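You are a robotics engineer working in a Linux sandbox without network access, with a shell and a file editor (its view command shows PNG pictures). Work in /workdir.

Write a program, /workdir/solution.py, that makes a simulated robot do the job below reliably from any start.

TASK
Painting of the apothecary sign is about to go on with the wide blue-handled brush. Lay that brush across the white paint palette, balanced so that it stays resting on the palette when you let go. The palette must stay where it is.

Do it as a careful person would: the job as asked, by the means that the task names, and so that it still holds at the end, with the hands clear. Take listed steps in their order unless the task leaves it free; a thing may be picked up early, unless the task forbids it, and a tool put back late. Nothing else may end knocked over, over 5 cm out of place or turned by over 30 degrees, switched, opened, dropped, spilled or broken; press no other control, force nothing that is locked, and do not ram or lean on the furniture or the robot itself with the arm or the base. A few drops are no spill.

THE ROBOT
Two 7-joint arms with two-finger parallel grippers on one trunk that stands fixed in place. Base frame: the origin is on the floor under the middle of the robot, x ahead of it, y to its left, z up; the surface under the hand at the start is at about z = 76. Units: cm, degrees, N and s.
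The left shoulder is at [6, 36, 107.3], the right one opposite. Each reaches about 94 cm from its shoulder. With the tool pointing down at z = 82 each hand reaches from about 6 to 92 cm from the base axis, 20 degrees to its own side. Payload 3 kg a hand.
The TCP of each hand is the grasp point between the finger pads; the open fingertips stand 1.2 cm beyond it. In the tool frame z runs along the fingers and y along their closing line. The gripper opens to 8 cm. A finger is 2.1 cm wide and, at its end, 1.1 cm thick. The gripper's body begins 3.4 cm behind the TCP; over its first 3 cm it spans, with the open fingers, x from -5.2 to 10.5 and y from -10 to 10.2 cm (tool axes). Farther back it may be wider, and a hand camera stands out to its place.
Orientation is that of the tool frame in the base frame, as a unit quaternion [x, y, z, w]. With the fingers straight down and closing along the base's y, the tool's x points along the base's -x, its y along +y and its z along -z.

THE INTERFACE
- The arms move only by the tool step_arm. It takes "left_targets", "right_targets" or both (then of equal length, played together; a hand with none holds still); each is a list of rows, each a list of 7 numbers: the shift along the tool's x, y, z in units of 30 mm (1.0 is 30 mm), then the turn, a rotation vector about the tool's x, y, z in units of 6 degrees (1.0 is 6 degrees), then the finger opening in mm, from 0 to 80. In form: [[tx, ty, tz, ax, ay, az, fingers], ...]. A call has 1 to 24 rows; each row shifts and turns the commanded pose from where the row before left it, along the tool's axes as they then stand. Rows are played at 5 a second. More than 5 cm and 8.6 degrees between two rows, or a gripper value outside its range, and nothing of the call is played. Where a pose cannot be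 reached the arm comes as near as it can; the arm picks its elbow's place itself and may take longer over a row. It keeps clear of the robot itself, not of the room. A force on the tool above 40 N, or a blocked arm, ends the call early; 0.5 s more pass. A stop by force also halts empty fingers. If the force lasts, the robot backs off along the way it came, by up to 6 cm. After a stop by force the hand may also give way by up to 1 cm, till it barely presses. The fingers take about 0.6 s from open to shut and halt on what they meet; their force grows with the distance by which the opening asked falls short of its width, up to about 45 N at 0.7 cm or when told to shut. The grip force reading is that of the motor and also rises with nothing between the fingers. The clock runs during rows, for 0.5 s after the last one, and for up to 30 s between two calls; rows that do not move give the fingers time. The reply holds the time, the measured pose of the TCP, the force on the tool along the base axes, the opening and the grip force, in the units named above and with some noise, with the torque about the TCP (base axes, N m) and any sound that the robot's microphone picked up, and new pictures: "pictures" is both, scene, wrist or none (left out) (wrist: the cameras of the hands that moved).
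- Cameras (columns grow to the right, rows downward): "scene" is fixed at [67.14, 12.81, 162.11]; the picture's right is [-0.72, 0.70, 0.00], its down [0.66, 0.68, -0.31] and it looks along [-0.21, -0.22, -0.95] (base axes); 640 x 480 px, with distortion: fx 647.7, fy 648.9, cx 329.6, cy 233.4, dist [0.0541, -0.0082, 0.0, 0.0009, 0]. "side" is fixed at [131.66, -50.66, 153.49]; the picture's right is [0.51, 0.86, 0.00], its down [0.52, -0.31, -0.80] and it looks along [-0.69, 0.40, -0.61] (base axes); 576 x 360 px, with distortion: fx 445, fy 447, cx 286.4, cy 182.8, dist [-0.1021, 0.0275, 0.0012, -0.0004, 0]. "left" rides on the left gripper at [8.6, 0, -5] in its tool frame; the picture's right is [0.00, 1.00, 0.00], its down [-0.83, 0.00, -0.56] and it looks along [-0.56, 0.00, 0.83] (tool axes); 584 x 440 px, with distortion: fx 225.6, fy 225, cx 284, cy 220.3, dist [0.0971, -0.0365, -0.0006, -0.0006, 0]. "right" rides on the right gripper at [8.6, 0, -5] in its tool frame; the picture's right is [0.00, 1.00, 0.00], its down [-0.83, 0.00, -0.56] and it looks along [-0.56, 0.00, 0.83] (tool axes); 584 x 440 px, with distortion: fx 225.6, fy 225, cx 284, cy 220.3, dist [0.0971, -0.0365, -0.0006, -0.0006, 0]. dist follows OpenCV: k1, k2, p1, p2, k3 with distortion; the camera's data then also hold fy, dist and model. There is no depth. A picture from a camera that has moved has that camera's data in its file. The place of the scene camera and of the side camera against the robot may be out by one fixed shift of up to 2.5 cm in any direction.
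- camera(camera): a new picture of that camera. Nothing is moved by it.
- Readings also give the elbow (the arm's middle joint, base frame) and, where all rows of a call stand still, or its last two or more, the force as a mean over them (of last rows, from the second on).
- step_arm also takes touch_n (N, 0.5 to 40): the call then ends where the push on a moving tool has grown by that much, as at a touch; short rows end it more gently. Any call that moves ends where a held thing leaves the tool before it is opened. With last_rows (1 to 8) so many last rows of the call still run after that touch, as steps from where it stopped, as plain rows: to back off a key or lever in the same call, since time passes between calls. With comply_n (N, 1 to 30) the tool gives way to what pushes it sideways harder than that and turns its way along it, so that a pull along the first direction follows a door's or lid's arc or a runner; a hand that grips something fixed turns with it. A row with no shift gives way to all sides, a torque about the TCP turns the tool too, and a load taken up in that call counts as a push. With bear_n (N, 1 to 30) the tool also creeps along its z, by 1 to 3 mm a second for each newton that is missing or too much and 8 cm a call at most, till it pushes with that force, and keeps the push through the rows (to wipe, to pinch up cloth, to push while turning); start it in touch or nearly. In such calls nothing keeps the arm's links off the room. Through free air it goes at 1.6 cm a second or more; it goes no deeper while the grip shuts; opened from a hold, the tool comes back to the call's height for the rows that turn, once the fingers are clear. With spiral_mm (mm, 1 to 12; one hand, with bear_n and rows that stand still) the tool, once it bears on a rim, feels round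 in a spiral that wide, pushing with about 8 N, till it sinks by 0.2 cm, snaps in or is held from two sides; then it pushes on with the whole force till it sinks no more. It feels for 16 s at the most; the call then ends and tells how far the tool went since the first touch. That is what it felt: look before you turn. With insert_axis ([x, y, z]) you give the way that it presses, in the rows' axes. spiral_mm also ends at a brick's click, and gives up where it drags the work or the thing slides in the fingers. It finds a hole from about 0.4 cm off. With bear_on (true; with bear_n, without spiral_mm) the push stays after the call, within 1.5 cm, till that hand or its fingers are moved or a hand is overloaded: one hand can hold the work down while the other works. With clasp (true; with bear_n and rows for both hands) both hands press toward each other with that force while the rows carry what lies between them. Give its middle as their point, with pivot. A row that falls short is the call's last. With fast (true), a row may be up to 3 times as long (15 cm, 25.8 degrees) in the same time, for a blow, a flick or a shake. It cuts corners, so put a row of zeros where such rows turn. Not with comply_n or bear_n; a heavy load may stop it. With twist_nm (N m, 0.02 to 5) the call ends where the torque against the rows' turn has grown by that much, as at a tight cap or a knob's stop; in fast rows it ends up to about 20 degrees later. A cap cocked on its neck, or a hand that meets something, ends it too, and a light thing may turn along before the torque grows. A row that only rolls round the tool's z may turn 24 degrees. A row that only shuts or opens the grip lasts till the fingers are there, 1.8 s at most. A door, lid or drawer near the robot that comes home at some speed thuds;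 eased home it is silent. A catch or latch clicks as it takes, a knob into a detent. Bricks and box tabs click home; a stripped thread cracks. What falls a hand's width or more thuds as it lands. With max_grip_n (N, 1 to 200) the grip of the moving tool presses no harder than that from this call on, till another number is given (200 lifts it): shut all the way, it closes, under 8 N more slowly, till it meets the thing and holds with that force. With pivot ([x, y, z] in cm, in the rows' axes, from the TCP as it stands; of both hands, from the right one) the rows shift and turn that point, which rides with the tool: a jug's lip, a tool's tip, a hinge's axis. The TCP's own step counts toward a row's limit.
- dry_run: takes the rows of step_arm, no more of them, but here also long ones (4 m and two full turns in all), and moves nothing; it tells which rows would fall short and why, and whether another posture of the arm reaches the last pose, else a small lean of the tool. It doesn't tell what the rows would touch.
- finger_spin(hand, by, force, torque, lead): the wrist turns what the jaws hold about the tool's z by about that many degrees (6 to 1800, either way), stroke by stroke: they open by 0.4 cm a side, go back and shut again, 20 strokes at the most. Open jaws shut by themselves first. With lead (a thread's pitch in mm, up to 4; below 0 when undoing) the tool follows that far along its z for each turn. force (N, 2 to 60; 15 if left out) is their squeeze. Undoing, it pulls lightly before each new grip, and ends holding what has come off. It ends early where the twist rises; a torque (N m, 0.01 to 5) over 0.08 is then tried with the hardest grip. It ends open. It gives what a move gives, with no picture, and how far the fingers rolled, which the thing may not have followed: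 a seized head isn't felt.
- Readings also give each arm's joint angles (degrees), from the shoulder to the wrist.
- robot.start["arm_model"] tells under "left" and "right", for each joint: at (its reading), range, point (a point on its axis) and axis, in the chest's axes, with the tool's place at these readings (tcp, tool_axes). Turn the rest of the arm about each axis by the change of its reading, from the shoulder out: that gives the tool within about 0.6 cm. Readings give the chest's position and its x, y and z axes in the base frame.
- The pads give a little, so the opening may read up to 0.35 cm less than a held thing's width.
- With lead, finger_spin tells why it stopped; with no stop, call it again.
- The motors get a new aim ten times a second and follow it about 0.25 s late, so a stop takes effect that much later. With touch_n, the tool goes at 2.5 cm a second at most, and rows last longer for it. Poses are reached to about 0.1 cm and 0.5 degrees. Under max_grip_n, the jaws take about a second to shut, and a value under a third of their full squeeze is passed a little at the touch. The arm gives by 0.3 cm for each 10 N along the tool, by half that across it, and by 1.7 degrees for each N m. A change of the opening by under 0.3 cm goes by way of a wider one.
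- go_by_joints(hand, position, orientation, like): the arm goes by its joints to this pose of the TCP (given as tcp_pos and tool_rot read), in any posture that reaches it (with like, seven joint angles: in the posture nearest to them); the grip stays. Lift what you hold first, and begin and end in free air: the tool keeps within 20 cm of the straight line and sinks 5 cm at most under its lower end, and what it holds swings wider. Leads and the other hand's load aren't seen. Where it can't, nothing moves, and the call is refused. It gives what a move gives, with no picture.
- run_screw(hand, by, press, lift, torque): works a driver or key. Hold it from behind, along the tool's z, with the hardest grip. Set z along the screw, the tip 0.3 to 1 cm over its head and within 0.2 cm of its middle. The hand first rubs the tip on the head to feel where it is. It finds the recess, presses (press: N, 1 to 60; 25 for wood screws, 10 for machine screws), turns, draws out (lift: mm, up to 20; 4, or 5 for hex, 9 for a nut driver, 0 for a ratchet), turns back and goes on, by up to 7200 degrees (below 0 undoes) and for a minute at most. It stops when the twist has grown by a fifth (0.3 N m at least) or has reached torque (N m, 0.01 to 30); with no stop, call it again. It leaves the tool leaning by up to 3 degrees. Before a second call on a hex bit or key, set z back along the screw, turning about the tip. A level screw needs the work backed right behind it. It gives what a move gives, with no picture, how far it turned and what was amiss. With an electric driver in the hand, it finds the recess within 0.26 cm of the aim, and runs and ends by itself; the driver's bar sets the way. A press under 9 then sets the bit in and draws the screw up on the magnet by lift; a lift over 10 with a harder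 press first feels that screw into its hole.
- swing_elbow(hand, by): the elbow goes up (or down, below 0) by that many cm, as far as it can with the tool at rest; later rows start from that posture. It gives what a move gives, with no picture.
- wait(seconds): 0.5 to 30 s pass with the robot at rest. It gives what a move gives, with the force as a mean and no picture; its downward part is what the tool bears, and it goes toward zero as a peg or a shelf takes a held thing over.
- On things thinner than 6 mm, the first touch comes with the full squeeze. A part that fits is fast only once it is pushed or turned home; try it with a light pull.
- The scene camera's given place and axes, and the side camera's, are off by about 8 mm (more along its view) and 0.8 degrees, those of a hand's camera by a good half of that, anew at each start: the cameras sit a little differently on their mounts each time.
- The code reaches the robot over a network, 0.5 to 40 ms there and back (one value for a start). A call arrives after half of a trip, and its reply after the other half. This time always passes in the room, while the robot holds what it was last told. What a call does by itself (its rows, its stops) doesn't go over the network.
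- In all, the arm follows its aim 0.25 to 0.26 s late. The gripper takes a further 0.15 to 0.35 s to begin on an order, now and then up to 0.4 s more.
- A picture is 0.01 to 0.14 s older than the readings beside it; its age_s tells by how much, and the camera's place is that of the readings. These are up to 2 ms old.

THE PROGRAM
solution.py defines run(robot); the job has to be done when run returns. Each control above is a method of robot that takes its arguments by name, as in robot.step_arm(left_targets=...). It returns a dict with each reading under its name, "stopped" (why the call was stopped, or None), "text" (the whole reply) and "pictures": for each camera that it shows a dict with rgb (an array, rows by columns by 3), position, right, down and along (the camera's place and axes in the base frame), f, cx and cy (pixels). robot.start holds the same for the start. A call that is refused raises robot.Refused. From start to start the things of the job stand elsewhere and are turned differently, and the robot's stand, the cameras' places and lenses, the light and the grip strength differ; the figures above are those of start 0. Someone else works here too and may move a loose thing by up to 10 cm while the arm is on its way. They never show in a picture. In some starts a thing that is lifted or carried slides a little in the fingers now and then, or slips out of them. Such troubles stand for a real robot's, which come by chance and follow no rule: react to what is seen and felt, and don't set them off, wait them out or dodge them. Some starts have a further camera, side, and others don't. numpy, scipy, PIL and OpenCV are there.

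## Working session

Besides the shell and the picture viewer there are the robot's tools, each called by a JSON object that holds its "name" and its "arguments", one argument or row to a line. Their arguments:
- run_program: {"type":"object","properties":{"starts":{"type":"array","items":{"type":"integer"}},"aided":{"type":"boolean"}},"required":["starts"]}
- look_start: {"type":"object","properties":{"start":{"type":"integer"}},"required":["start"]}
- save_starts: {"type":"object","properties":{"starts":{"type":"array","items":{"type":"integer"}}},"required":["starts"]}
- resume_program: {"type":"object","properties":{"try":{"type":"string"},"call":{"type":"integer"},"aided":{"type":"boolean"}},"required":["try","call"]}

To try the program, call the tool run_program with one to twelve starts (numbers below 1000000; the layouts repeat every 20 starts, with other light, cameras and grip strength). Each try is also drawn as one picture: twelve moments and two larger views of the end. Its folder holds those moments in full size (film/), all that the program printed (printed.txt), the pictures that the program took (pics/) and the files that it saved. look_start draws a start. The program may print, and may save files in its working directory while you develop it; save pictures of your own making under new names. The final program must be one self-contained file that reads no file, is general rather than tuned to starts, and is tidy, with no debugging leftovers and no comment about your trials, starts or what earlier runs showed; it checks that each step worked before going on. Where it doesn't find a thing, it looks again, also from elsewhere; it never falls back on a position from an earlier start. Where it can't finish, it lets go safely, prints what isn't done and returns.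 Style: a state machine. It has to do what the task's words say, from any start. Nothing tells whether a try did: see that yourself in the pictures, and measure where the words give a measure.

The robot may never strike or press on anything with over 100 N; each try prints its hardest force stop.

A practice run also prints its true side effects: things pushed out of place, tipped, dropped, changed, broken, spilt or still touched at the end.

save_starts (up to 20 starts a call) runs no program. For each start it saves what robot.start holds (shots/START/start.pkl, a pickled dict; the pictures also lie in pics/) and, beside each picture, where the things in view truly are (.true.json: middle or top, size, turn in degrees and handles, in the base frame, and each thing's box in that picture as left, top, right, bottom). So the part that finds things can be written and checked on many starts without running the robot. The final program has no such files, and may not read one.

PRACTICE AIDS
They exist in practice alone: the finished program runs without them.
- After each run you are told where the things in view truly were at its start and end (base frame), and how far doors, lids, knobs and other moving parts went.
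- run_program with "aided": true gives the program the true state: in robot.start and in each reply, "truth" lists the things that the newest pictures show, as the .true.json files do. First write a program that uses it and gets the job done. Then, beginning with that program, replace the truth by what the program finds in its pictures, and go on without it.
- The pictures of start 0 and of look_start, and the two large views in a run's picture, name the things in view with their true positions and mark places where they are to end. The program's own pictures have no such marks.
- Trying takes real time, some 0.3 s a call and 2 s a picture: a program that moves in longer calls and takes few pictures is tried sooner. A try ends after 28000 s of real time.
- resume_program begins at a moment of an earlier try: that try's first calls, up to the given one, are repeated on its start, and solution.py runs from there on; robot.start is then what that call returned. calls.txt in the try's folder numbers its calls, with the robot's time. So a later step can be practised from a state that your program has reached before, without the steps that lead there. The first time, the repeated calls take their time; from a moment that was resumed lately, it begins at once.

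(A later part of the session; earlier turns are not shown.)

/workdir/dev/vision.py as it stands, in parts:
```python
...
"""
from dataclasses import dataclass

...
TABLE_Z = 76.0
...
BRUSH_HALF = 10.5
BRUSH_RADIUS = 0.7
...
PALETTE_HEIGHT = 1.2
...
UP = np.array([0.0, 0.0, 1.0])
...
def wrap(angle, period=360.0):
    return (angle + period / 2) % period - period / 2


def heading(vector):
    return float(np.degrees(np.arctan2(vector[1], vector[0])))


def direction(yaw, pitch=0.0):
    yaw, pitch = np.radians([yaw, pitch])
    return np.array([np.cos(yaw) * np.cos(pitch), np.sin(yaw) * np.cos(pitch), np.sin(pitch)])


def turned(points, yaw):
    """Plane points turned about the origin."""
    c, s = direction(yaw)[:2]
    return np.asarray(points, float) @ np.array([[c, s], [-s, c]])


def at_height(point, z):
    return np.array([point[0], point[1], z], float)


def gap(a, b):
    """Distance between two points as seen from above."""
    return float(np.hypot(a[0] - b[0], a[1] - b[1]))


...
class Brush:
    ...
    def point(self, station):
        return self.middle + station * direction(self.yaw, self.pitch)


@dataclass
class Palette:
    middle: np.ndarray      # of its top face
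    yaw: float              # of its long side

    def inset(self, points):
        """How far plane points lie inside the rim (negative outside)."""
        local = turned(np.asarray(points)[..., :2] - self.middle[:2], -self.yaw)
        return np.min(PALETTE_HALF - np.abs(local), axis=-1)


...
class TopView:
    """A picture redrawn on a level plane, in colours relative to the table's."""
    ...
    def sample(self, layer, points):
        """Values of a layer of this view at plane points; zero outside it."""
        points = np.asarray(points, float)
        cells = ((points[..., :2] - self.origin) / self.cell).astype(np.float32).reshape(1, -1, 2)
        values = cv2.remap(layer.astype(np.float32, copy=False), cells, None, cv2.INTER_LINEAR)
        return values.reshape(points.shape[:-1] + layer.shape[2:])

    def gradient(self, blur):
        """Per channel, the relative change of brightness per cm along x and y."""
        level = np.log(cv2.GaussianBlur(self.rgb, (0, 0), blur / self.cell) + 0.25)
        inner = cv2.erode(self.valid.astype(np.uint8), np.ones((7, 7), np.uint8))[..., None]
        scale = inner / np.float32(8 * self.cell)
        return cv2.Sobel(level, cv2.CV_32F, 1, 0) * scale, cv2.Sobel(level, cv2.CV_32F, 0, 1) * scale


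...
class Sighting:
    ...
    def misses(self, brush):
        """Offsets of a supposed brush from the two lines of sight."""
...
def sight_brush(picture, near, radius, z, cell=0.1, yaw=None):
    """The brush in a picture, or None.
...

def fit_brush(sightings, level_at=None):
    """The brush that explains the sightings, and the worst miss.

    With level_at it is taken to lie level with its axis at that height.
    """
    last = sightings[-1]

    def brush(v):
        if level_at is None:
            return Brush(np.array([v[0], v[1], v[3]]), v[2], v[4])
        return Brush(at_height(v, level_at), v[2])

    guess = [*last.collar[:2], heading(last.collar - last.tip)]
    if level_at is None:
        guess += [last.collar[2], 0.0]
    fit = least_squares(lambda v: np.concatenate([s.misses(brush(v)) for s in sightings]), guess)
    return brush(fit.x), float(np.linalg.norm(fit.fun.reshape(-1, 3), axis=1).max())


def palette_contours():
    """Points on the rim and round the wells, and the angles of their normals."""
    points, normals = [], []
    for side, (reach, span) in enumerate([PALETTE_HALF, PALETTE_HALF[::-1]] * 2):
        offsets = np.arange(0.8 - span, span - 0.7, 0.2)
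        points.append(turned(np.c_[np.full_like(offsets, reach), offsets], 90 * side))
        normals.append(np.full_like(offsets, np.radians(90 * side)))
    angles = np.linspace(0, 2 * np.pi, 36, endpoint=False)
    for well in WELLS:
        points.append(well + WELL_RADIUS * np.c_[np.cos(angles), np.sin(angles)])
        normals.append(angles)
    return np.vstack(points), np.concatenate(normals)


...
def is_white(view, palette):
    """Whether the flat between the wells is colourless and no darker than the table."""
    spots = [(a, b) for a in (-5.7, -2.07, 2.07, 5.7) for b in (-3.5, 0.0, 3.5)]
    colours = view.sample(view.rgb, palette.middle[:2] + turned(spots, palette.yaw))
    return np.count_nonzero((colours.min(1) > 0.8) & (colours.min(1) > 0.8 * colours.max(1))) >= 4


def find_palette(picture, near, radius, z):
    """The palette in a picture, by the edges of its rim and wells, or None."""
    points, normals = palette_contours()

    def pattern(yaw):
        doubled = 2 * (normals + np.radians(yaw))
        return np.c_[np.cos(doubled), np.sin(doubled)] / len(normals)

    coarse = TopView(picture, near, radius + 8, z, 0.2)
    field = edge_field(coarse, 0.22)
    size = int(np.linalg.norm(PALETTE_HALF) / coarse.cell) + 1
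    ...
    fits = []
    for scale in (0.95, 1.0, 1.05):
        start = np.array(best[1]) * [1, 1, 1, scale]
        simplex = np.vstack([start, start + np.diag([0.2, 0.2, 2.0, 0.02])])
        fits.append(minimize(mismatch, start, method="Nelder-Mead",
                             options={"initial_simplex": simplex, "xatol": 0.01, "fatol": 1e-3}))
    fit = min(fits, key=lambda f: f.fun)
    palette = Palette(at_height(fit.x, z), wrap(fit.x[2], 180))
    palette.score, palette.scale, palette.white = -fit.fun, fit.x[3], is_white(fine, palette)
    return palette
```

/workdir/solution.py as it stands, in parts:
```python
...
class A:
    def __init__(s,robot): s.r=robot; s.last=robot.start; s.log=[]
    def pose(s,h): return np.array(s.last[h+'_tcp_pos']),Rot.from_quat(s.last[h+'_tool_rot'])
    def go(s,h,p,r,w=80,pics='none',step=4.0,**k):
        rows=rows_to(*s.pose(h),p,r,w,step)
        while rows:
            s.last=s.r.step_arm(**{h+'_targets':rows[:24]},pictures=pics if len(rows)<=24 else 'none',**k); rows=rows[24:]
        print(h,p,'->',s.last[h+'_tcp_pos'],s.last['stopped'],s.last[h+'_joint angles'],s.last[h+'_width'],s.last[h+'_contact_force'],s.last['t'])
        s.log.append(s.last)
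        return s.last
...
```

View /workdir/dev/a.png

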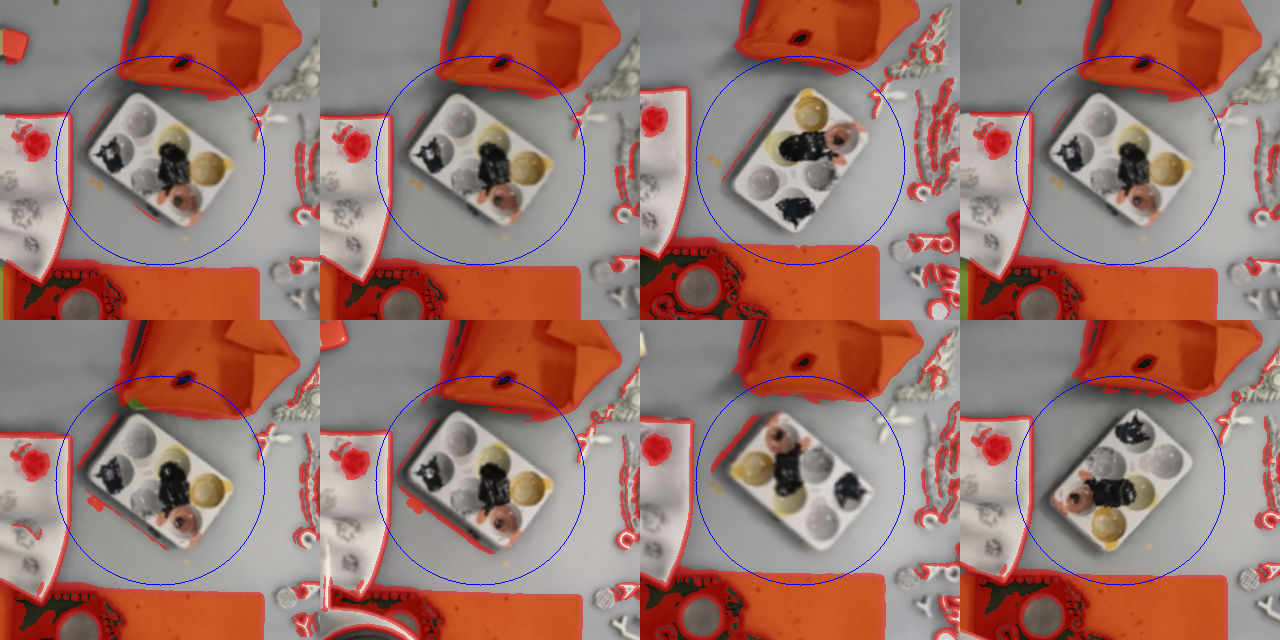

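```bash
cd /workdir/dev; python3 - <<'E'
s=open('vision.py').read()
s=s.replace('''def find_palette(picture, near, radius, z):
    """The palette in a picture, by the edges of its rim and wells, or None."""
''','''def find_palette(picture, near, radius, least_match=0.52):
    """The palette in a picture, by the edges of its rim and wells, or None."""
    z = TABLE_Z + PALETTE_HEIGHT
''')
s=s.replace('''    palette.score, palette.scale, palette.white = -fit.fun, fit.x[3], is_white(fine, palette)
    return palette
''','''    if -fit.fun < least_match or abs(fit.x[3] - 1) > 0.12 or not is_white(fine, palette):
        return None
    return palette


class Clearance:
    """How far each spot of the table is from the nearest thing on it."""

    def __init__(self, picture, centre, half, left_out):
        self.view = view = TopView(picture, centre, half, TABLE_Z + 0.8, 0.1)
        edges = np.hypot(*view.gradient(0.15)).max(2) > 0.4
        coloured = view.rgb.min(2) + 0.1 < 0.7 * (view.rgb.max(2) + 0.1)
        clutter = (edges | coloured | ~view.valid) & ~left_out(view.xy)
        _, labels, stats, _ = cv2.connectedComponentsWithStats(clutter.astype(np.uint8))
        extent = np.hypot(stats[:, cv2.CC_STAT_WIDTH], stats[:, cv2.CC_STAT_HEIGHT]) * view.cell
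        free = (labels == 0) | (extent[labels] < 3.2)       # specks of paint are no obstacle
        self.distance = cv2.distanceTransform(free.astype(np.uint8), cv2.DIST_L2, 5) * view.cell

    def crowding(self, points, wanted):
        """0 where all points have the wanted room, rising to 1 as they lose it."""
        lack = np.clip(1 - self.view.sample(self.distance, points) / wanted, 0, 1) ** 2
        return float(lack.max() + lack.mean()) / 2
''')
s=s.replace('''        return self.middle + station * direction(self.yaw, self.pitch)
''','''        return self.middle + station * direction(self.yaw, self.pitch)

    def local(self, points):
        """Plane points as (station, offset to the brush's left)."""
        return turned(np.asarray(points)[..., :2] - self.middle[:2], -self.yaw)

    def plane(self, local):
        return self.middle[:2] + turned(local, self.yaw)
''')
open('vision.py','w').write(s)
E
cat > control.py <<'E'


# -------------------------------------------------------------------- arms

FINGER_REACH = 1.2          # fingertips beyond the TCP
FINGER_HALF_WIDTH = 1.05
CAMERA_OFFSET = 8.6         # hand camera from the TCP, along the tool's x
WIDE, NARROW, AJAR, SHUT = 80, 42, 32, 0        # finger openings in mm
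HANDLE_GRIP = (0.7, 1.9)    # finger gap that means the handle is held

CARRY_Z = TABLE_Z + 8.5
VIEW_Z = TABLE_Z + 20.0
HIGH_Z = TABLE_Z + 30.0
TABLE_MIDDLE = (62.0, 0.0)
TABLE_RADIUS = 35.0


@dataclass
class Pose:
    """A hand with its fingers down."""
    position: np.ndarray
    yaw: float              # heading of the camera's side of the hand
    lean: float = 0.0       # fingers tipped toward that side

    @property
    def rotation(self):
        return Rotation.from_euler("ZYX", [self.yaw, -self.lean, 180], degrees=True)

    def at(self, z):
        return Pose(at_height(self.position, z), self.yaw, self.lean)

    def fingertip_z(self):
        lean = np.radians(abs(self.lean))
        return self.position[2] - FINGER_REACH * np.cos(lean) - FINGER_HALF_WIDTH * np.sin(lean)


@dataclass
class Grip:
    """How the brush sits in the hand, with the camera over its bristle end."""
    station: float          # where the pads are on the brush
    lean: float             # of the hand while the brush is level

    def hand_pose(self, brush):
        lean = self.lean + brush.pitch
        pose = Pose(brush.point(self.station), brush.yaw, lean)
        depth = pose.position[2] - pose.fingertip_z()
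        return pose.at(pose.position[2] + depth - BRUSH_RADIUS + 0.1)


class Arm:
    def __init__(self, robot, side, readings):
        self.robot, self.side, self.readings = robot, side, readings
        self.opening = WIDE
        model = robot.start["arm_model"][side]
        joints, tool_z = np.array(model["point"]), np.array(model["tool_axes"][2])
        self.shoulder = robot.start["chest position"] + joints[1] @ np.array(robot.start["chest axes"])
        self.length = np.linalg.norm(joints[3] - joints[1]) + np.linalg.norm(joints[5] - joints[3])
        hand = model["tcp"] - joints[5]
        self.hand_length = hand @ tool_z
        self.hand_offset = np.linalg.norm(hand - self.hand_length * tool_z)
        self.roll_sense = np.sign(np.dot(model["axis"][6], tool_z))
        self.roll_range = model["range"][6]

    @property
    def width(self):
        return self.readings[self.side + "_width"]

    @property
    def picture(self):
        return self.readings["pictures"][self.side]

    @property
    def pose(self):
        """The measured pose, its yaw counted on as the wrist is wound."""
        position = np.array(self.readings[self.side + "_tcp_pos"])
        yaw, pitch, _ = Rotation.from_quat(self.readings[self.side + "_tool_rot"]).as_euler("ZYX", degrees=True)
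        wound = self.yaw_for_roll(position, self.readings[self.side + "_joint angles"][6])
        return Pose(position, wound + wrap(yaw - wound), -pitch)

    def yaw_for_roll(self, position, roll):
        return heading(position - self.shoulder) + 180 - self.roll_sense * roll

    def spare_roll(self, pose):
        """Degrees left to the wrist's nearer stop, with the elbow up."""
        off_middle = wrap(pose.yaw - self.yaw_for_roll(pose.position, np.mean(self.roll_range)))
        return np.ptp(self.roll_range) / 2 - abs(off_middle)

    def spare_reach(self, pose):
        """How much farther the arm could stretch at this pose."""
        fingers = direction(pose.yaw, pose.lean - 90)
        span = pose.position - self.hand_length * fingers - self.shoulder
        along = span @ fingers
        return self.length - np.hypot(along, np.linalg.norm(span - along * fingers) - self.hand_offset)

    def within_reach(self, pose):
        """The pose, drawn toward the shoulder if need be."""
        inward = -direction(heading(pose.position - self.shoulder))
        return Pose(pose.position + max(0.0, 1.5 - self.spare_reach(pose)) * inward, pose.yaw, pose.lean)

    def rows(self, poses, step, turn):
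        """Rows that go straight from the present pose through the given ones."""
        rows, start = [], self.pose
        position, rotation = start.position, Rotation.from_quat(self.readings[self.side + "_tool_rot"])
        for goal in poses:
            yaw, lean = goal.yaw - start.yaw, goal.lean - start.lean
            travel = goal.position - start.position
            count = int(max(np.linalg.norm(travel) / step, np.hypot(yaw, lean) / turn)) + 1
            for share in np.arange(1, count + 1) / count:
                via = Pose(start.position + share * travel, start.yaw + share * yaw, start.lean + share * lean)
                shift = rotation.inv().apply(via.position - position) / 3.0
                twist = (rotation.inv() * via.rotation).as_rotvec(degrees=True) / 6.0
                rows.append([*shift.tolist(), *twist.tolist(), self.opening])
                position, rotation = via.position, via.rotation
            start = goal
        return rows

    def route(self, *poses):
        """The poses, their yaws wound so that the arm can pass through them, or None."""
        middle = self.yaw_for_roll(poses[-1].position, np.mean(self.roll_range))
        off_middle = wrap(poses[-1].yaw - middle)
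        for last in (middle + off_middle, middle + off_middle - np.copysign(360, off_middle)):
            wound = [Pose(p.position, last + wrap(p.yaw - last), p.lean) for p in poses]
            try:
                reply = self.robot.dry_run(**{self.side + "_targets": self.rows(wound, 15.0, 30.0)[:24]})
            except self.robot.Refused:
                continue
            if "fall short" not in reply["text"]:
                return wound
        return None

    def play(self, rows, look, **options):
        """Play rows; tells why they were stopped, or None."""
        for first in range(0, len(rows), 24):
            last = first + 24 >= len(rows)
            self.readings.update(self.robot.step_arm(
                **{self.side + "_targets": rows[first:first + 24]},
                pictures="wrist" if look and last else "none", **options))
            if self.readings["stopped"]:
                if look and not last:
                    self.look()
                break
        return self.readings["stopped"]

    def rest(self, count):
        return [[0.0] * 6 + [self.opening]] * count

    def move(self, *poses, look=False, step=3.5, **options):
        return self.play(self.rows(poses, step, 7.5) + self.rest(2), look, **options)

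    def nudge(self, pose, **options):
        """Move to a nearby pose without winding the wrist round."""
        yaw = self.pose.yaw
        return self.move(Pose(pose.position, yaw + wrap(pose.yaw - yaw), pose.lean), **options)

    def travel(self, pose, look=False):
        """Rise, cross over and come down to a pose; False if the arm can't."""
        z = max(pose.position[2], min(self.pose.position[2], VIEW_Z))
        if self.pose.position[2] < z - 1:
            self.move(self.pose.at(z))
        route = self.route(pose.at(z), pose)
        return route is not None and not self.move(*route, look=look)

    def set_fingers(self, opening, look=False):
        self.opening = opening
        self.play(self.rest(3), look)

    def look(self):
        self.readings["pictures"] = self.robot.camera(camera=self.side)["pictures"]
        return self.picture

    def park(self):
        """Go high up and out to the arm's own side."""
        spot = self.shoulder + [38.0, np.sign(self.shoulder[1]) * 6.0, 0.0]
        if gap(self.pose.position, spot) > 3:
            self.travel(Pose(at_height(spot, HIGH_Z), 180.0))


# ---------------------------------------------------------------- planning

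GRIPS = ([Grip(station, 0.0) for station in (0.0, -1.0, -2.0, -3.0)]
         + [Grip(-3.0, lean) for lean in (3.0, 6.0, 9.0, 12.0)] + [Grip(-4.0, 15.0)])
BRUSH_ENDS = [(-10.5, 0.0), (-9.5, 0.0), (-8.5, 0.0), (-7.5, 0.0)] + [
    (station, side) for station in (7.5, 9.0, 10.5) for side in (-1.25, 0.0, 1.25)]
BRUSH_WHOLE = BRUSH_ENDS + [(station, side) for station in (-6, -3, 0, 3, 6) for side in (-3.0, 0.0, 3.0)]
FINGERTIPS = [(station, side) for station in (-1.0, 0.0, 1.0) for side in (-3.2, -2.2, 2.2, 3.2)]


def rests_on_palette(palette, clearance):
    """Ways to lay the brush over the palette's middle, as (cost, brush)."""
    z = palette.middle[2] + BRUSH_RADIUS
    rests = []
    for yaw in range(0, 360, 3):
        skew = abs(wrap(yaw - palette.yaw, 180)) / 90
        for shift in (-0.6, 0.0, 0.6):
            brush = Brush(at_height(palette.middle, z) + shift * direction(yaw), yaw)
            rests.append((10 * clearance.crowding(brush.plane(BRUSH_ENDS), 2.2) + 2 * skew + abs(shift), brush))
    return rests


def rests_on_table(clearance, centre):
    """Ways to put the brush down on bare table round a point, as (cost, brush)."""
    rests = []
    for x in range(-12, 13, 3):
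        for y in range(-12, 13, 3):
            for yaw in range(0, 360, 30):
                brush = Brush(at_height(np.add(centre[:2], [x, y]), TABLE_Z + BRUSH_RADIUS), yaw)
                rests.append((20 * clearance.crowding(brush.plane(BRUSH_WHOLE), 4.0) + np.hypot(x, y) / 10, brush))
    return rests


def strain(arm, pose, roll_needed):
    """A cost for coming near the limits of reach and wrist; infinite beyond them."""
    reach, roll = arm.spare_reach(pose), arm.spare_roll(pose)
    if reach < 0.4 or roll < roll_needed:
        return np.inf
    return 2 * max(0.0, 1.5 - reach) + max(0.0, 20 - roll) / 20


def best_rest(arm, grip, rests):
    """The cheapest of the rests that the arm reaches with this grip, as (cost, brush)."""
    best = (np.inf, None)
    for cost, brush in sorted(rests, key=lambda rest: rest[0]):
        if cost >= best[0]:
            break
        cost += strain(arm, grip.hand_pose(brush), 6.0)
        if cost < best[0]:
            best = (cost, brush)
    return best


def ranked_grips(arm, brush, clearance, rests):
    """The grips that let the arm both take the brush and lay it down, best first."""
    costs = []
    for grip in GRIPS:
        cost = abs(grip.station + 1) / 4 + grip.lean / 12 + strain(arm, grip.hand_pose(brush), -np.inf)
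        cost += 3 * clearance.crowding(brush.plane(np.add(FINGERTIPS, [grip.station, 0])), 1.2)
        costs.append(cost + best_rest(arm, grip, rests)[0])
    return [GRIPS[i] for i in np.argsort(costs) if np.isfinite(costs[i])]


class HeldBrush:
    """Follows the brush in the fingers by comparing hand pictures with the first."""

    def __init__(self, picture, hand, brush, sighting):
        self.picture, self.hand = picture, hand
        self.pitch = brush.pitch
        self.seen = fit_brush([sighting], pitch=brush.pitch)[0]
        self.station = float(self.seen.local(hand.position)[0])
        self.pivot = self.seen.point(self.station)

    def grip(self, picture):
        """The present grip, or None if the handle can't be made out."""
        as_at_first = dict(self.picture, rgb=picture["rgb"])
        sighting = sight_brush(as_at_first, self.pivot, 4, self.pivot[2], 0.05, self.seen.yaw)
        if sighting is None:
            return None

        def brush(v):
            return Brush(self.pivot - v[0] * direction(v[2], v[1]), v[2], v[1])

        station, pitch, _ = least_squares(lambda v: sighting.misses(brush(v)),
                                          [self.station, self.pitch, self.seen.yaw]).x
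        return Grip(station, self.hand.lean - pitch)


# ----------------------------------------------------------- state machine

class GiveUp(Exception):
    pass


class Job:
    """Each state is a method that does one step, checks it and returns the next state."""

    VISITS = 12             # to any one state, before giving up

    def __init__(self, robot):
        self.robot = robot
        self.readings = dict(robot.start)
        self.arms = [Arm(robot, side, self.readings) for side in ("left", "right")]
        self.layer = None           # the arm that lays the brush on the palette
        self.arm = None             # the arm at work
        self.palette = None
        self.palette_rests = []
        self.rests = []             # where the arm at work may lay the brush
        self.brush = None
        self.grip = None
        self.held = None
        self.misses = 0

    def run(self):
        visits = Counter()
        state = self.survey
        try:
            while state is not None:
                visits[state.__name__] += 1
                if visits[state.__name__] > self.VISITS:
                    raise GiveUp(f"the step '{state.__name__}' keeps failing")
                state = state()
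        except (GiveUp, self.robot.Refused) as reason:
            self.let_go()
            print(f"Not done: the brush is not known to rest on the palette; {reason}.")

    # Helpers

    def other(self, arm):
        return self.arms[1 - self.arms.index(arm)]

    def holding(self):
        return self.arm.opening == SHUT and HANDLE_GRIP[0] < self.arm.width < HANDLE_GRIP[1]

    def fixed_pictures(self):
        for name in ("scene", "side"):
            if name in self.robot.start["pictures"]:
                yield self.robot.camera(camera=name)["pictures"][name]

    def views(self):
        """Ever more thorough looks at the table."""
        yield from self.fixed_pictures()
        for arm in self.arms:
            arm.park()
        yield from self.fixed_pictures()
        for arm in sorted(self.arms, key=lambda a: a is not self.arm):
            outward = np.sign(arm.shoulder[1])
            for x, y, yaw in ((58, 5, 180), (72, 8, 180), (42, 5, 180), (60, 5, 180 + 90 * outward)):
                if arm.travel(Pose(np.array([x, y * outward, HIGH_Z - 4]), yaw), look=True):
                    yield arm.picture
            arm.park()

    def search(self, detect, name):
        for picture in self.views():
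            found = detect(picture)
            if found is not None:
                return found
        raise GiveUp(f"the {name} can't be found")

    def choose_rests(self, picture):
        palette = self.palette
        clearance = Clearance(picture, palette.middle, 16, lambda xy: palette.inset(xy) > -1.6)
        self.palette_rests = rests_on_palette(palette, clearance)

    def lower_by_touch(self, z, force):
        """Sink to a height unless something is felt first; tells whether it was."""
        return bool(self.arm.move(self.arm.pose.at(z), step=0.25, touch_n=force, look=True))

    def back_off(self):
        """Open the fingers a little and draw the hand straight up."""
        self.held = None
        self.arm.set_fingers(max(AJAR, self.arm.opening))
        self.arm.move(self.arm.pose.at(max(CARRY_Z, self.arm.pose.position[2])), step=1.5)

    def let_go(self):
        """End safely: put down what is held and take the hand away."""
        if self.arm is None:
            return
        try:
            if self.holding():
                self.lower_by_touch(TABLE_Z + FINGER_REACH, 3.0)
            self.back_off()
            self.arm.park()
        except self.robot.Refused as reason:
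            print(f"The hand could not be withdrawn: {reason}")

    # States

    def survey(self):
        """Find the palette roughly and pick the arm that is nearer to it."""
        self.palette = self.search(lambda p: find_palette(p, TABLE_MIDDLE, TABLE_RADIUS), "palette")
        self.layer = self.arm = min(self.arms, key=lambda arm: gap(arm.shoulder, self.palette.middle))
        self.other(self.arm).park()
        return self.study_palette

    def study_palette(self):
        """Measure the palette and the room round it with the hand camera."""
        arm = self.arm
        outward = heading(self.palette.middle - arm.shoulder)
        spot = at_height(self.palette.middle, VIEW_Z + 2) - 4 * direction(outward)
        if not arm.travel(arm.within_reach(Pose(spot, outward + 180)), look=True):
            raise GiveUp("the hand can't get above the palette")
        palette = find_palette(arm.picture, self.palette.middle, 14)
        if palette is None:
            return self.survey
        shift, self.palette = gap(palette.middle, self.palette.middle), palette
        if shift > 5:
            return self.study_palette
        self.choose_rests(arm.picture)
        return self.find_brush

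    def find_brush(self):
        """Find the brush roughly, wherever it lies."""
        z = TABLE_Z + BRUSH_RADIUS
        sighting = self.search(lambda p: sight_brush(p, TABLE_MIDDLE, TABLE_RADIUS, z, 0.15), "brush")
        self.brush = fit_brush([sighting], z)[0]
        return self.aim

    def aim(self):
        """Measure the brush from two places, plan the grip and hover over it."""
        arm, z = self.arm, TABLE_Z + BRUSH_RADIUS
        arm.opening = NARROW
        aside = np.copysign(4.0, self.brush.local(arm.shoulder)[1])
        spot = at_height(self.brush.plane([12 - CAMERA_OFFSET, aside]), VIEW_Z)
        if not arm.travel(arm.within_reach(Pose(spot, self.brush.yaw)), look=True):
            return self.change_hands
        high = arm.picture
        first = sight_brush(high, self.brush.middle, 14, z) or sight_brush(high, self.brush.middle, 14, z,
                                                                           yaw=self.brush.yaw)
        if first is None:
            return self.find_brush
        expected, brush = self.brush, fit_brush([first], z)[0]
        self.brush = brush
        if gap(brush.middle, expected.middle) > 4.5 or not first.bristles_seen:
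            return self.aim

        arm.nudge(arm.within_reach(Pose(at_height(brush.point(-1.0), CARRY_Z + 1), brush.yaw)), look=True)
        second = sight_brush(arm.picture, brush.middle, 12, z, yaw=brush.yaw)
        if second is None:
            return self.aim
        in_space, miss = fit_brush([first, second])
        self.brush = fit_brush([second], z)[0]
        if miss > 0.5:
            return self.aim
        if max(in_space.point(-BRUSH_HALF)[2], in_space.point(BRUSH_HALF)[2]) > z + 1.2 or in_space.middle[2] > z + 0.8:
            self.brush = in_space

        clearance = Clearance(high, brush.middle, 12, lambda xy: np.abs(brush.local(xy)[..., 1]) < 1.7)
        self.rests = self.palette_rests if arm is self.layer else self.table_rests
        grips = ranked_grips(arm, self.brush, clearance, self.rests)
        for grip in grips[self.misses % 3:] + grips:
            pose = grip.hand_pose(self.brush)
            route = arm.route(pose.at(pose.position[2] + 4), pose)
            if route is not None and abs(route[0].yaw - arm.pose.yaw) < 90:
                self.grip = grip
                arm.move(route[0])
                return self.grasp
        return self.change_hands

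    def change_hands(self):
        raise GiveUp("the brush is out of reach")

    def grasp(self):
        """Come down round the handle, see that it is still there and shut the fingers."""
        arm, brush = self.arm, self.brush
        goal = self.grip.hand_pose(brush)
        arm.move(arm.pose.at(goal.position[2] + 1.0), step=0.5, touch_n=4.0)
        if arm.readings["stopped"] or self.lower_by_touch(goal.position[2] - 0.5, 3.0):
            arm.move(arm.pose.at(arm.pose.position[2] + 0.12), look=True)
        sighting = sight_brush(arm.picture, brush.middle, 4, brush.middle[2], 0.05, brush.yaw)
        if sighting is not None:
            seen = fit_brush([sighting], pitch=brush.pitch)[0]
            station, aside = seen.local(arm.pose.position)
            if abs(station - self.grip.station) < 1.5 and abs(aside) < 1.3 and abs(wrap(seen.yaw - brush.yaw)) < 12:
                if arm.pose.position[2] < goal.position[2] + 0.5:
                    return self.shut
                self.misses += 1
        self.back_off()
        return self.aim

    def shut(self):
        """Close on the handle and note how it sits in the fingers."""
        arm, brush = self.arm, self.brush
        arm.set_fingers(SHUT, look=True)
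        sighting = sight_brush(arm.picture, brush.middle, 4, brush.middle[2], 0.05, brush.yaw)
        if not self.holding() or sighting is None:
            self.misses += 1
            self.back_off()
            return self.aim
        self.held = HeldBrush(arm.picture, arm.pose, brush, sighting)
        return self.lift

    def lift(self):
        arm = self.arm
        arm.move(arm.pose.at(max(CARRY_Z, arm.pose.position[2] + 4)), step=1.2, look=True)
        return self.carry if self.holding() else self.lost

    def lost(self):
        """The brush has left the fingers: get clear and look for it."""
        self.back_off()
        self.arm.opening = WIDE
        self.arm.move(self.arm.pose.at(VIEW_Z), look=True)
        z = TABLE_Z + BRUSH_RADIUS
        sighting = sight_brush(self.arm.picture, self.arm.pose.position, 15, z)
        if sighting is None:
            return self.find_brush
        self.brush = fit_brush([sighting], z)[0]
        return self.aim

    def carry(self):
        """Bring the brush over its place."""
        arm = self.arm
        self.grip = self.held.grip(arm.picture) or self.grip
        self.rest = best_rest(arm, self.grip, self.rests)[1]
        if self.rest is None:
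            raise GiveUp("the palette is out of reach")
        pose = self.grip.hand_pose(self.rest)
        route = arm.route(pose.at(CARRY_Z), pose)
        if route is None:
            self.rests = [rest for rest in self.rests if abs(wrap(rest[1].yaw - self.rest.yaw)) > 7]
            return self.carry
        stopped = arm.move(route[0], step=2.5, look=True)
        if not self.holding():
            return self.lost
        return self.carry if stopped else self.line_up

    def line_up(self):
        """See that palette and brush are as planned, and come down close."""
        arm = self.arm
        palette = find_palette(arm.picture, self.palette.middle, 4, 0.4)
        if palette is None:
            raise GiveUp("palette gone")
        self.rest = Brush(self.rest.middle + palette.middle - self.palette.middle, self.rest.yaw)
        self.palette = palette
        self.grip = self.held.grip(arm.picture) or self.grip
        pose = self.grip.hand_pose(self.rest)
        arm.nudge(pose.at(pose.position[2] + 2), step=1.0, look=True)
        return self.lower if self.holding() else self.lost

    def lower(self):
        """Set the brush down by touch."""
        arm = self.arm
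        self.grip = self.held.grip(arm.picture) or self.grip
        goal = self.grip.hand_pose(self.rest)
        touched = self.lower_by_touch(goal.position[2] - 1.0, 2.5)
        if not self.holding():
            return self.lost
        return self.release

    def release(self):
        self.back_off()
        return self.check

    def check(self):
        """See from two places that the brush lies level over the palette's middle."""
        arm, z = self.arm, self.rest.middle[2]
        arm.set_fingers(WIDE, look=True)
        first = sight_brush(arm.picture, self.rest.middle, 8, z, yaw=self.rest.yaw)
        pose = arm.pose
        aside = np.copysign(6.0, self.rest.local(arm.shoulder)[1]) * direction(pose.yaw + 90)
        arm.move(Pose(pose.position + aside + 9 * UP, pose.yaw, pose.lean), look=True)
        second = sight_brush(arm.picture, self.rest.middle, 8, z, yaw=self.rest.yaw)
        palette = find_palette(arm.picture, self.palette.middle, 4, 0.4)
        brush, miss = fit_brush([first, second])
        self.brush = brush
        return self.finish

    def finish(self):
        self.arm.park()
        print("Done: the brush rests across the palette.")


def run(robot):
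    Job(robot).run()
E
python3 - <<'E'
s=open('/workdir/dev/vision.py').read()
a=s.index('def fit_brush'); b=s.index('def palette_contours')
s=s[:a]+'''def fit_brush(sightings, z=None, pitch=None):
    """The brush that explains the sightings best, and its worst miss.

    With z it is taken to lie level at that height; with pitch only its slope is known.
    """
    last = sightings[-1]

    def brush(v):
        if z is not None:
            return Brush(at_height(v, z), v[3])
        return Brush(v[:3], v[3], v[4] if pitch is None else pitch)

    guess = np.array([*last.collar, heading(last.collar - last.tip), 0.0])
    fit = least_squares(lambda v: np.concatenate([s.misses(brush(v)) for s in sightings]), guess)
    return brush(fit.x), float(np.linalg.norm(fit.fun.reshape(-1, 3), axis=1).max())


'''+s[b:]
s=s.replace('from dataclasses','from collections import Counter\nfrom dataclasses')
open('/workdir/dev/vision.py','w').write(s)
E
cat > logtail.py <<'E'


# ======== development logger (not part of the final program)
import functools as _ft, pickle as _pk
_LOG=open('log.txt','w'); _S={'T':{}, 'n':0}
def _f(x):
    if isinstance(x,Brush): return 'Brush(%.1f %.1f %.1f y%.0f p%.1f)'%(*x.middle,wrap(x.yaw),x.pitch)
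    if isinstance(x,Palette): return 'Pal(%.1f %.1f y%.0f)'%(*x.middle[:2],x.yaw)
    if isinstance(x,Grip): return 'Grip(%.2f l%.1f)'%(x.station,x.lean)
    if isinstance(x,Sighting): return 'Sight(L%.1f b%d)'%(gap(x.tip,x.collar),x.bristles_seen)
    if isinstance(x,tuple): return ' '.join(map(_f,x))
    if isinstance(x,float): return '%.2f'%x
    return str(x)
def _w(*a): print(*a,file=_LOG,flush=True)
def _trace(fn):
    @_ft.wraps(fn)
    def g(*a,**k):
        r=fn(*a,**k); _w('      ',fn.__name__,_f(r)); return r
    return g
fit_brush=_trace(fit_brush); find_palette=_trace(find_palette); sight_brush=_trace(sight_brush); HeldBrush.grip=_trace(HeldBrush.grip)
for _n,_fn in list(vars(Job).items()):
    if callable(_fn) and _fn.__code__.co_argcount==1 and _n not in ('run','holding','fixed_pictures','views'):
        def _mk(fn):
            @_ft.wraps(fn)
            def g(self):
                _w('STATE',fn.__name__,_f(self.grip),_f(getattr(self,'rest',None))); return fn(self)
            return g
        setattr(Job,_n,_mk(_fn))
class _Spy:
    def __init__(s,r): s.r=r; s.start={k:v for k,v in r.start.items() if k!='truth'}; s.Refused=r.Refused
    def __getattr__(s,n):
        def g(**k):
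            L=getattr(s.r,n)(**k); _S['n']+=1
            if n=='dry_run':
                if 'short' in L['text']: _w('   dry',L['text'][:150])
                return L
            for t in L.get('truth',None) or []: _S['T'][t['name']]=t
            b=_S['T'].get('varnish brush'); h='left' if 'left_targets' in k else 'right'; msg=''
            if b and L.get('pictures'):
                msg='| B %s %s %s'%(b['centre'],b['yaw'],b['tilt'])+' ft%s'%b['foot_top_z']
                if h+'_tcp_pos' in L: msg+=' in tool %s'%np.round(Rotation.from_quat(L[h+'_tool_rot']).inv().apply(np.array(b['centre'])-L[h+'_tcp_pos']),1)
            if h+'_tcp_pos' in L: _w('  #%d'%_S['n'],L['t'],h[0],L[h+'_tcp_pos'],'q7',L[h+'_joint angles'][6],'w',L[h+'_width'],L[h+'_gripper_force'],'fz',L[h+'_contact_force'][2],msg,(L['stopped'] or '')[:110],L.get('sound',''))
            else: _w('  #%d'%_S['n'],n,k,msg)
            if L.get('pictures'): _S.setdefault('pics',[]).append((_S['n'],{c:{a:v for a,v in p.items() if a!='rgb'} for c,p in L['pictures'].items()},b))
            return {a:v for a,v in L.items() if a!='truth'}
        return g
def run(robot):
    Job(_Spy(robot)).run()
    _pk.dump(_S.get('pics'),open('pics.pkl','wb'))
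E
cat > build.sh <<'E'
cd /workdir/dev; if [ "$1" = final ]; then cat vision.py control.py > ../solution.py; else cat vision.py control.py logtail.py $1 > ../solution.py; fi; python3 -m py_compile ../solution.py
E
sh build.sh
```

```text
(no output)
```

{"name": "run_program", "arguments": {
  "starts": [1,4],
  "aided": true
}}

```text
start 1: the program ran to its end; ended at 70 s after 41 calls; force stops 0; side effects: none; picture: runs/005_start1/film.png
truly, at the start (base frame, cm): varnish brush middle [56.0, -3.5, 76.7], turned -88.0 degrees; paint palette middle [84.3, -8.8, 76.6], turned -90.0 degrees; tube cap middle [59.8, 19.2, 78.4], turned 93.0 degrees; tube cap middle [60.3, 29.5, 78.4], turned 87.0 degrees; lamp black paint tube middle [68.1, 19.6, 77.3], turned 93.0 degrees; antique gold paint tube middle [68.6, 29.0, 77.3], turned 87.0 degrees; tube cap middle [59.3, 36.3, 78.4], turned 92.0 degrees; apothecary sign middle [78.6, -36.1, 76.6], turned -90.0 degrees; terry rag middle [70.7, -12.0, 76.9]; copper paint tube middle [67.6, 36.6, 77.3], turned 92.0 degrees; felt sheet middle [81.0, -36.7, 76.1]; flat paint brush middle [63.8, -54.6, 76.7], turned 63.0 degrees; tube cap middle [59.8, 45.0, 78.4], turned 90.0 degrees; tube cap middle [67.7, -57.5, 78.4], turned 92.0 degrees; olive green paint tube middle [68.1, 45.0, 77.3], turned 90.0 degrees; pearl grey paint tube middle [76.0, -57.3, 77.3], turned 92.0 degrees
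truly, at the end (base frame, cm): varnish brush middle [84.5, -8.9, 77.9], turned -34.0 degrees; paint palette middle [84.3, -8.8, 76.6], turned -90.0 degrees; tube cap middle [59.8, 45.0, 78.4], turned 90.0 degrees; tube cap middle [59.3, 36.3, 78.4], turned 92.0 degrees; tube cap middle [60.3, 29.5, 78.4], turned 87.0 degrees; copper paint tube middle [67.6, 36.6, 77.3], turned 92.0 degrees; olive green paint tube middle [68.1, 45.0, 77.3], turned 90.0 degrees; flat paint brush middle [63.8, -54.6, 76.7], turned 63.0 degrees; tube cap middle [59.8, 19.2, 78.4], turned 93.0 degrees; antique gold paint tube middle [68.6, 29.0, 77.3], turned 87.0 degrees; tube cap middle [67.7, -57.5, 78.4], turned 92.0 degrees; lamp black paint tube middle [68.1, 19.6, 77.3], turned 93.0 degrees; pearl grey paint tube middle [76.0, -57.3, 77.3], turned 92.0 degrees; apothecary sign middle [78.6, -36.1, 76.6], turned -90.0 degrees
Done: the brush rests across the palette.

start 4: the program ran to its end; ended at 200 s after 136 calls; force stops 0; side effects: none; picture: runs/005_start4/film.png
truly, at the start (base frame, cm): varnish brush middle [53.3, -2.0, 76.7], turned 175.0 degrees; paint palette middle [74.3, -8.8, 76.6], turned -90.0 degrees; tube cap middle [49.8, 19.2, 78.4], turned 93.0 degrees; lamp black paint tube middle [58.1, 19.6, 77.3], turned 93.0 degrees; tube cap middle [50.3, 29.5, 78.4], turned 87.0 degrees; antique gold paint tube middle [58.6, 29.0, 77.3], turned 87.0 degrees; tube cap middle [49.3, 36.3, 78.4], turned 92.0 degrees; apothecary sign middle [68.6, -36.1, 76.6], turned -90.0 degrees; copper paint tube middle [57.6, 36.7, 77.3], turned 92.0 degrees; felt sheet middle [71.1, -36.7, 76.1]; terry rag middle [60.7, -12.0, 76.9]; tube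 cap middle [49.8, 45.0, 78.4], turned 90.0 degrees; flat paint brush middle [53.8, -54.6, 76.7], turned 63.0 degrees; olive green paint tube middle [58.1, 45.0, 77.3], turned 90.0 degrees; tube cap middle [57.7, -57.5, 78.4], turned 92.0 degrees; felt scrap middle [79.0, 3.7, 77.2]
truly, at the end (base frame, cm): varnish brush middle [53.3, -2.0, 76.7], turned 175.0 degrees; paint palette middle [74.3, -8.8, 76.6], turned -90.0 degrees; tube cap middle [49.8, 45.0, 78.4], turned 90.0 degrees; tube cap middle [49.3, 36.3, 78.4], turned 92.0 degrees; tube cap middle [50.3, 29.5, 78.4], turned 87.0 degrees; olive green paint tube middle [58.1, 45.0, 77.3], turned 90.0 degrees; copper paint tube middle [57.6, 36.7, 77.3], turned 92.0 degrees; flat paint brush middle [53.8, -54.6, 76.7], turned 63.0 degrees; antique gold paint tube middle [58.6, 29.0, 77.3], turned 87.0 degrees; tube cap middle [57.7, -57.5, 78.4], turned 92.0 degrees; tube cap middle [49.8, 19.2, 78.4], turned 93.0 degrees; apothecary sign middle [68.6, -36.1, 76.6], turned -90.0 degrees; pearl grey paint tube middle [66.0, -57.3, 77.3], turned 92.0 degrees; lamp black paint tube middle [58.1, 19.6, 77.3], turned 93.0 degrees; felt sheet middle [71.1, -36.7, 76.1]; terry rag middle [60.7, -12.0, 76.9]
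Not done: the brush is not known to rest on the palette; the step 'aim' keeps failing.
```

```bash
cd /workdir; cut -c1-190 runs/005_start1/log.txt | tail -52; echo; cut -c1-190 runs/005_start4/log.txt | sed -n 12,36p
```

```text
  #18 28.7 r [55.76, 0.77, 96.25] q7 -42.0 w 4.22 0.1 fz -0.3   
  #20 30.4 r [51.76, -6.45, 96.11] q7 -57.4 w 4.22 0.1 fz 0.2 | B [50.2, -2.4, 76.7] -88.0 0 ft[76.0, 77.4] in tool [-4.3  1.2 19.4]  
       sight_brush Sight(L10.4 b1)
       fit_brush Brush(49.8 -1.8 76.7 y-87 p0.0) 0.30
STATE aim Grip(-4.00 l15.0) None
  #22 32.0 r [46.07, -5.24, 96.03] q7 -54.6 w 4.22 0.1 fz -0.2 | B [50.2, -2.4, 76.7] -88.0 0 ft[76.0, 77.4] in tool [-2.6 -4.3 19.3]  
       sight_brush Sight(L10.4 b1)
       fit_brush Brush(49.7 -1.8 76.7 y-88 p0.0) 0.32
  #23 33.9 r [49.69, -0.79, 85.54] q7 -44.6 w 4.22 0.1 fz -1.1 | B [50.2, -2.4, 76.7] -88.0 0 ft[76.0, 77.4] in tool [ 1.6 -0.4  8.8]  
       sight_brush Sight(L10.5 b1)
       fit_brush Brush(49.9 -1.2 76.0 y-88 p1.0) 0.10
       fit_brush Brush(49.9 -1.8 76.7 y-87 p0.0) 0.25
  #25 35.8 r [49.55, 2.19, 81.5] q7 -31.7 w 4.22 0.1 fz -0.2   
STATE grasp Grip(-4.00 l15.0) None
  #26 37.9 r [49.84, 2.23, 78.21] q7 -30.5 w 4.22 0.0 fz -0.1   
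  #27 39.5 r [49.7, 2.17, 77.42] q7 -30.1 w 4.22 0.0 fz 0.2 | B [50.2, -2.4, 76.7] -88.0 0 ft[76.0, 77.4] in tool [ 4.3 -0.3  1.9] stopped in row 6 (right hand): the force on the tool change
  #28 40.7 r [49.7, 2.17, 77.52] q7 -30.1 w 4.22 0.0 fz 1.0 | B [50.2, -2.4, 76.7] -88.0 0 ft[76.0, 77.4] in tool [ 4.2 -0.3  2. ]  
       sight_brush Sight(L10.2 b0)
       fit_brush Brush(49.9 -1.6 75.8 y-88 p0.0) 0.00
STATE shut Grip(-4.00 l15.0) None
  #29 42.4 r [49.71, 2.17, 77.52] q7 -30.1 w 1.28 28.4 fz 0.1 | B [50.0, -2.4, 76.7] -86.0 0 ft[76.0, 77.4] in tool [ 4.2 -0.1  2. ]  
       sight_brush Sight(L10.0 b0)
       fit_brush Brush(49.8 -1.6 75.7 y-86 p0.0) 0.00
STATE lift Grip(-4.00 l15.0) None
  #30 45.0 r [49.72, 2.16, 84.64] q7 -33.1 w 1.28 28.9 fz -0.6 | B [50.0, -2.4, 83.8] -86.0 0 ft[83.1, 84.5] in tool [ 4.2 -0.1  2. ]  
STATE carry Grip(-4.00 l15.0) None
       sight_brush Sight(L11.4 b0)
       grip Grip(-3.70 l15.4)
  #32 49.8 r [81.87, -6.22, 84.37] q7 -107.0 w 1.28 28.8 fz 0.3 | B [85.6, -8.9, 83.6] -34.0 1 ft[82.8, 84.4] in tool [ 4.2 -0.   2. ]  
STATE line_up Grip(-3.70 l15.4) Brush(84.9 -8.3 77.9 y-36 p0.0)
       find_palette Pal(83.7 -8.7 y-36)
       sight_brush Sight(L11.5 b0)
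       grip Grip(-3.69 l15.7)
  #33 52.6 r [80.84, -6.55, 80.7] q7 -104.6 w 1.28 29.5 fz -0.5 | B [84.6, -9.2, 80.0] -34.0 1 ft[79.1, 80.9] in tool [ 4.2 -0.1  1.9]  
STATE lower Grip(-3.69 l15.7) Brush(83.7 -8.7 77.9 y-36 p0.0)
       sight_brush Sight(L11.2 b0)
       grip Grip(-3.74 l14.3)
  #34 55.5 r [80.69, -6.33, 78.69] q7 -104.1 w 1.28 28.7 fz 0.0 | B [84.5, -8.9, 77.9] -34.0 1 ft[77.0, 78.8] in tool [ 4.2 -0.2  2. ] stopped in row 11 (right hand): the force on the tool c
STATE release Grip(-3.74 l14.3) Brush(83.7 -8.7 77.9 y-36 p0.0)
STATE back_off Grip(-3.74 l14.3) Brush(83.7 -8.7 77.9 y-36 p0.0)
  #35 57.1 r [80.69, -6.33, 78.69] q7 -104.1 w 3.13 0.0 fz 0.3   
  #36 58.8 r [80.72, -6.36, 84.44] q7 -105.1 w 3.13 0.1 fz 0.9   
STATE check Grip(-3.74 l14.3) Brush(83.7 -8.7 77.9 y-36 p0.0)
  #37 60.5 r [80.72, -6.36, 84.44] q7 -105.1 w 7.99 0.0 fz 0.7 | B [84.5, -8.9, 77.9] -34.0 0 ft[77.2, 78.6] in tool [ 2.6 -0.1  7.5]  
       sight_brush Sight(L10.8 b1)
  #38 62.3 r [77.35, -11.31, 93.51] q7 -106.2 w 7.99 0.0 fz 0.5 | B [84.5, -8.9, 77.9] -34.0 0 ft[77.2, 78.6] in tool [-0.  -6.1 16.2]  
       sight_brush Sight(L10.8 b1)
       find_palette Pal(83.4 -8.9 y-36)
       fit_brush Brush(83.7 -8.7 77.1 y-34 p0.5) 0.10
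STATE finish Grip(-3.74 l14.3) Brush(83.7 -8.7 77.9 y-36 p0.0)
  #39 64.9 r [77.14, -11.17, 105.75] q7 -111.0 w 7.99 0.0 fz -0.3   
  #41 70.0 r [43.98, -42.0, 106.16] q7 -9.9 w 7.99 0.0 fz -0.1   

  #8 camera {'camera': 'side'} | B [53.3, -2.0, 76.7] 175.0 0 ft[76.0, 77.4]
       sight_brush None
  #9 13.4 r [68.97, -10.5, 106.06] q7 2.3 w 7.99 0.1 fz -0.4   
  #11 16.9 r [44.15, -42.05, 105.92] q7 -6.7 w 7.99 0.1 fz 0.0   
  #12 camera {'camera': 'scene'} | B [53.3, -2.0, 76.7] 175.0 0 ft[76.0, 77.4]
       sight_brush Sight(L10.8 b1)
       fit_brush Brush(51.5 -2.2 76.7 y175 p0.0) 0.34
STATE aim None None
  #14 20.6 r [47.78, -5.96, 95.86] q7 42.3 w 4.19 0.0 fz -0.1 | B [53.3, -2.0, 76.7] 175.0 0 ft[76.0, 77.4] in tool [-5.2  4.5 19.1]  
       sight_brush Sight(L10.7 b1)
       fit_brush Brush(53.4 -1.8 76.7 y175 p0.0) 0.17
  #15 22.5 r [54.4, -1.93, 85.46] q7 48.4 w 4.19 0.0 fz 0.2 | B [53.3, -2.0, 76.7] 175.0 0 ft[76.0, 77.4] in tool [ 1.1 -0.1  8.8]  
       sight_brush Sight(L11.2 b1)
       fit_brush Brush(52.6 -2.0 78.3 y176 p4.9) 0.06
       fit_brush Brush(53.5 -2.1 76.7 y175 p0.0) 0.01
  #17 23.9 r [53.59, -2.12, 82.93] q7 44.9 w 4.19 0.0 fz -0.1   
STATE grasp Grip(-1.00 l0.0) None
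  #18 26.2 r [53.67, -2.06, 79.91] q7 45.7 w 4.19 0.0 fz 0.3   
  #19 28.6 r [53.62, -2.06, 78.5] q7 46.0 w 4.19 0.2 fz 0.6 | B [53.3, -2.0, 76.7] 175.0 0 ft[76.0, 77.4] in tool [0.2 0.  1.8]  
       sight_brush None
STATE back_off Grip(-1.00 l0.0) None
  #20 29.9 r [53.62, -2.06, 78.51] q7 46.0 w 4.19 0.0 fz 0.6   
  #21 31.7 r [53.54, -1.95, 84.44] q7 44.7 w 4.19 0.1 fz 0.2   
STATE aim Grip(-1.00 l0.0) None
  #22 33.4 r [53.51, -1.88, 96.11] q7 41.9 w 4.19 0.0 fz 0.4   
```

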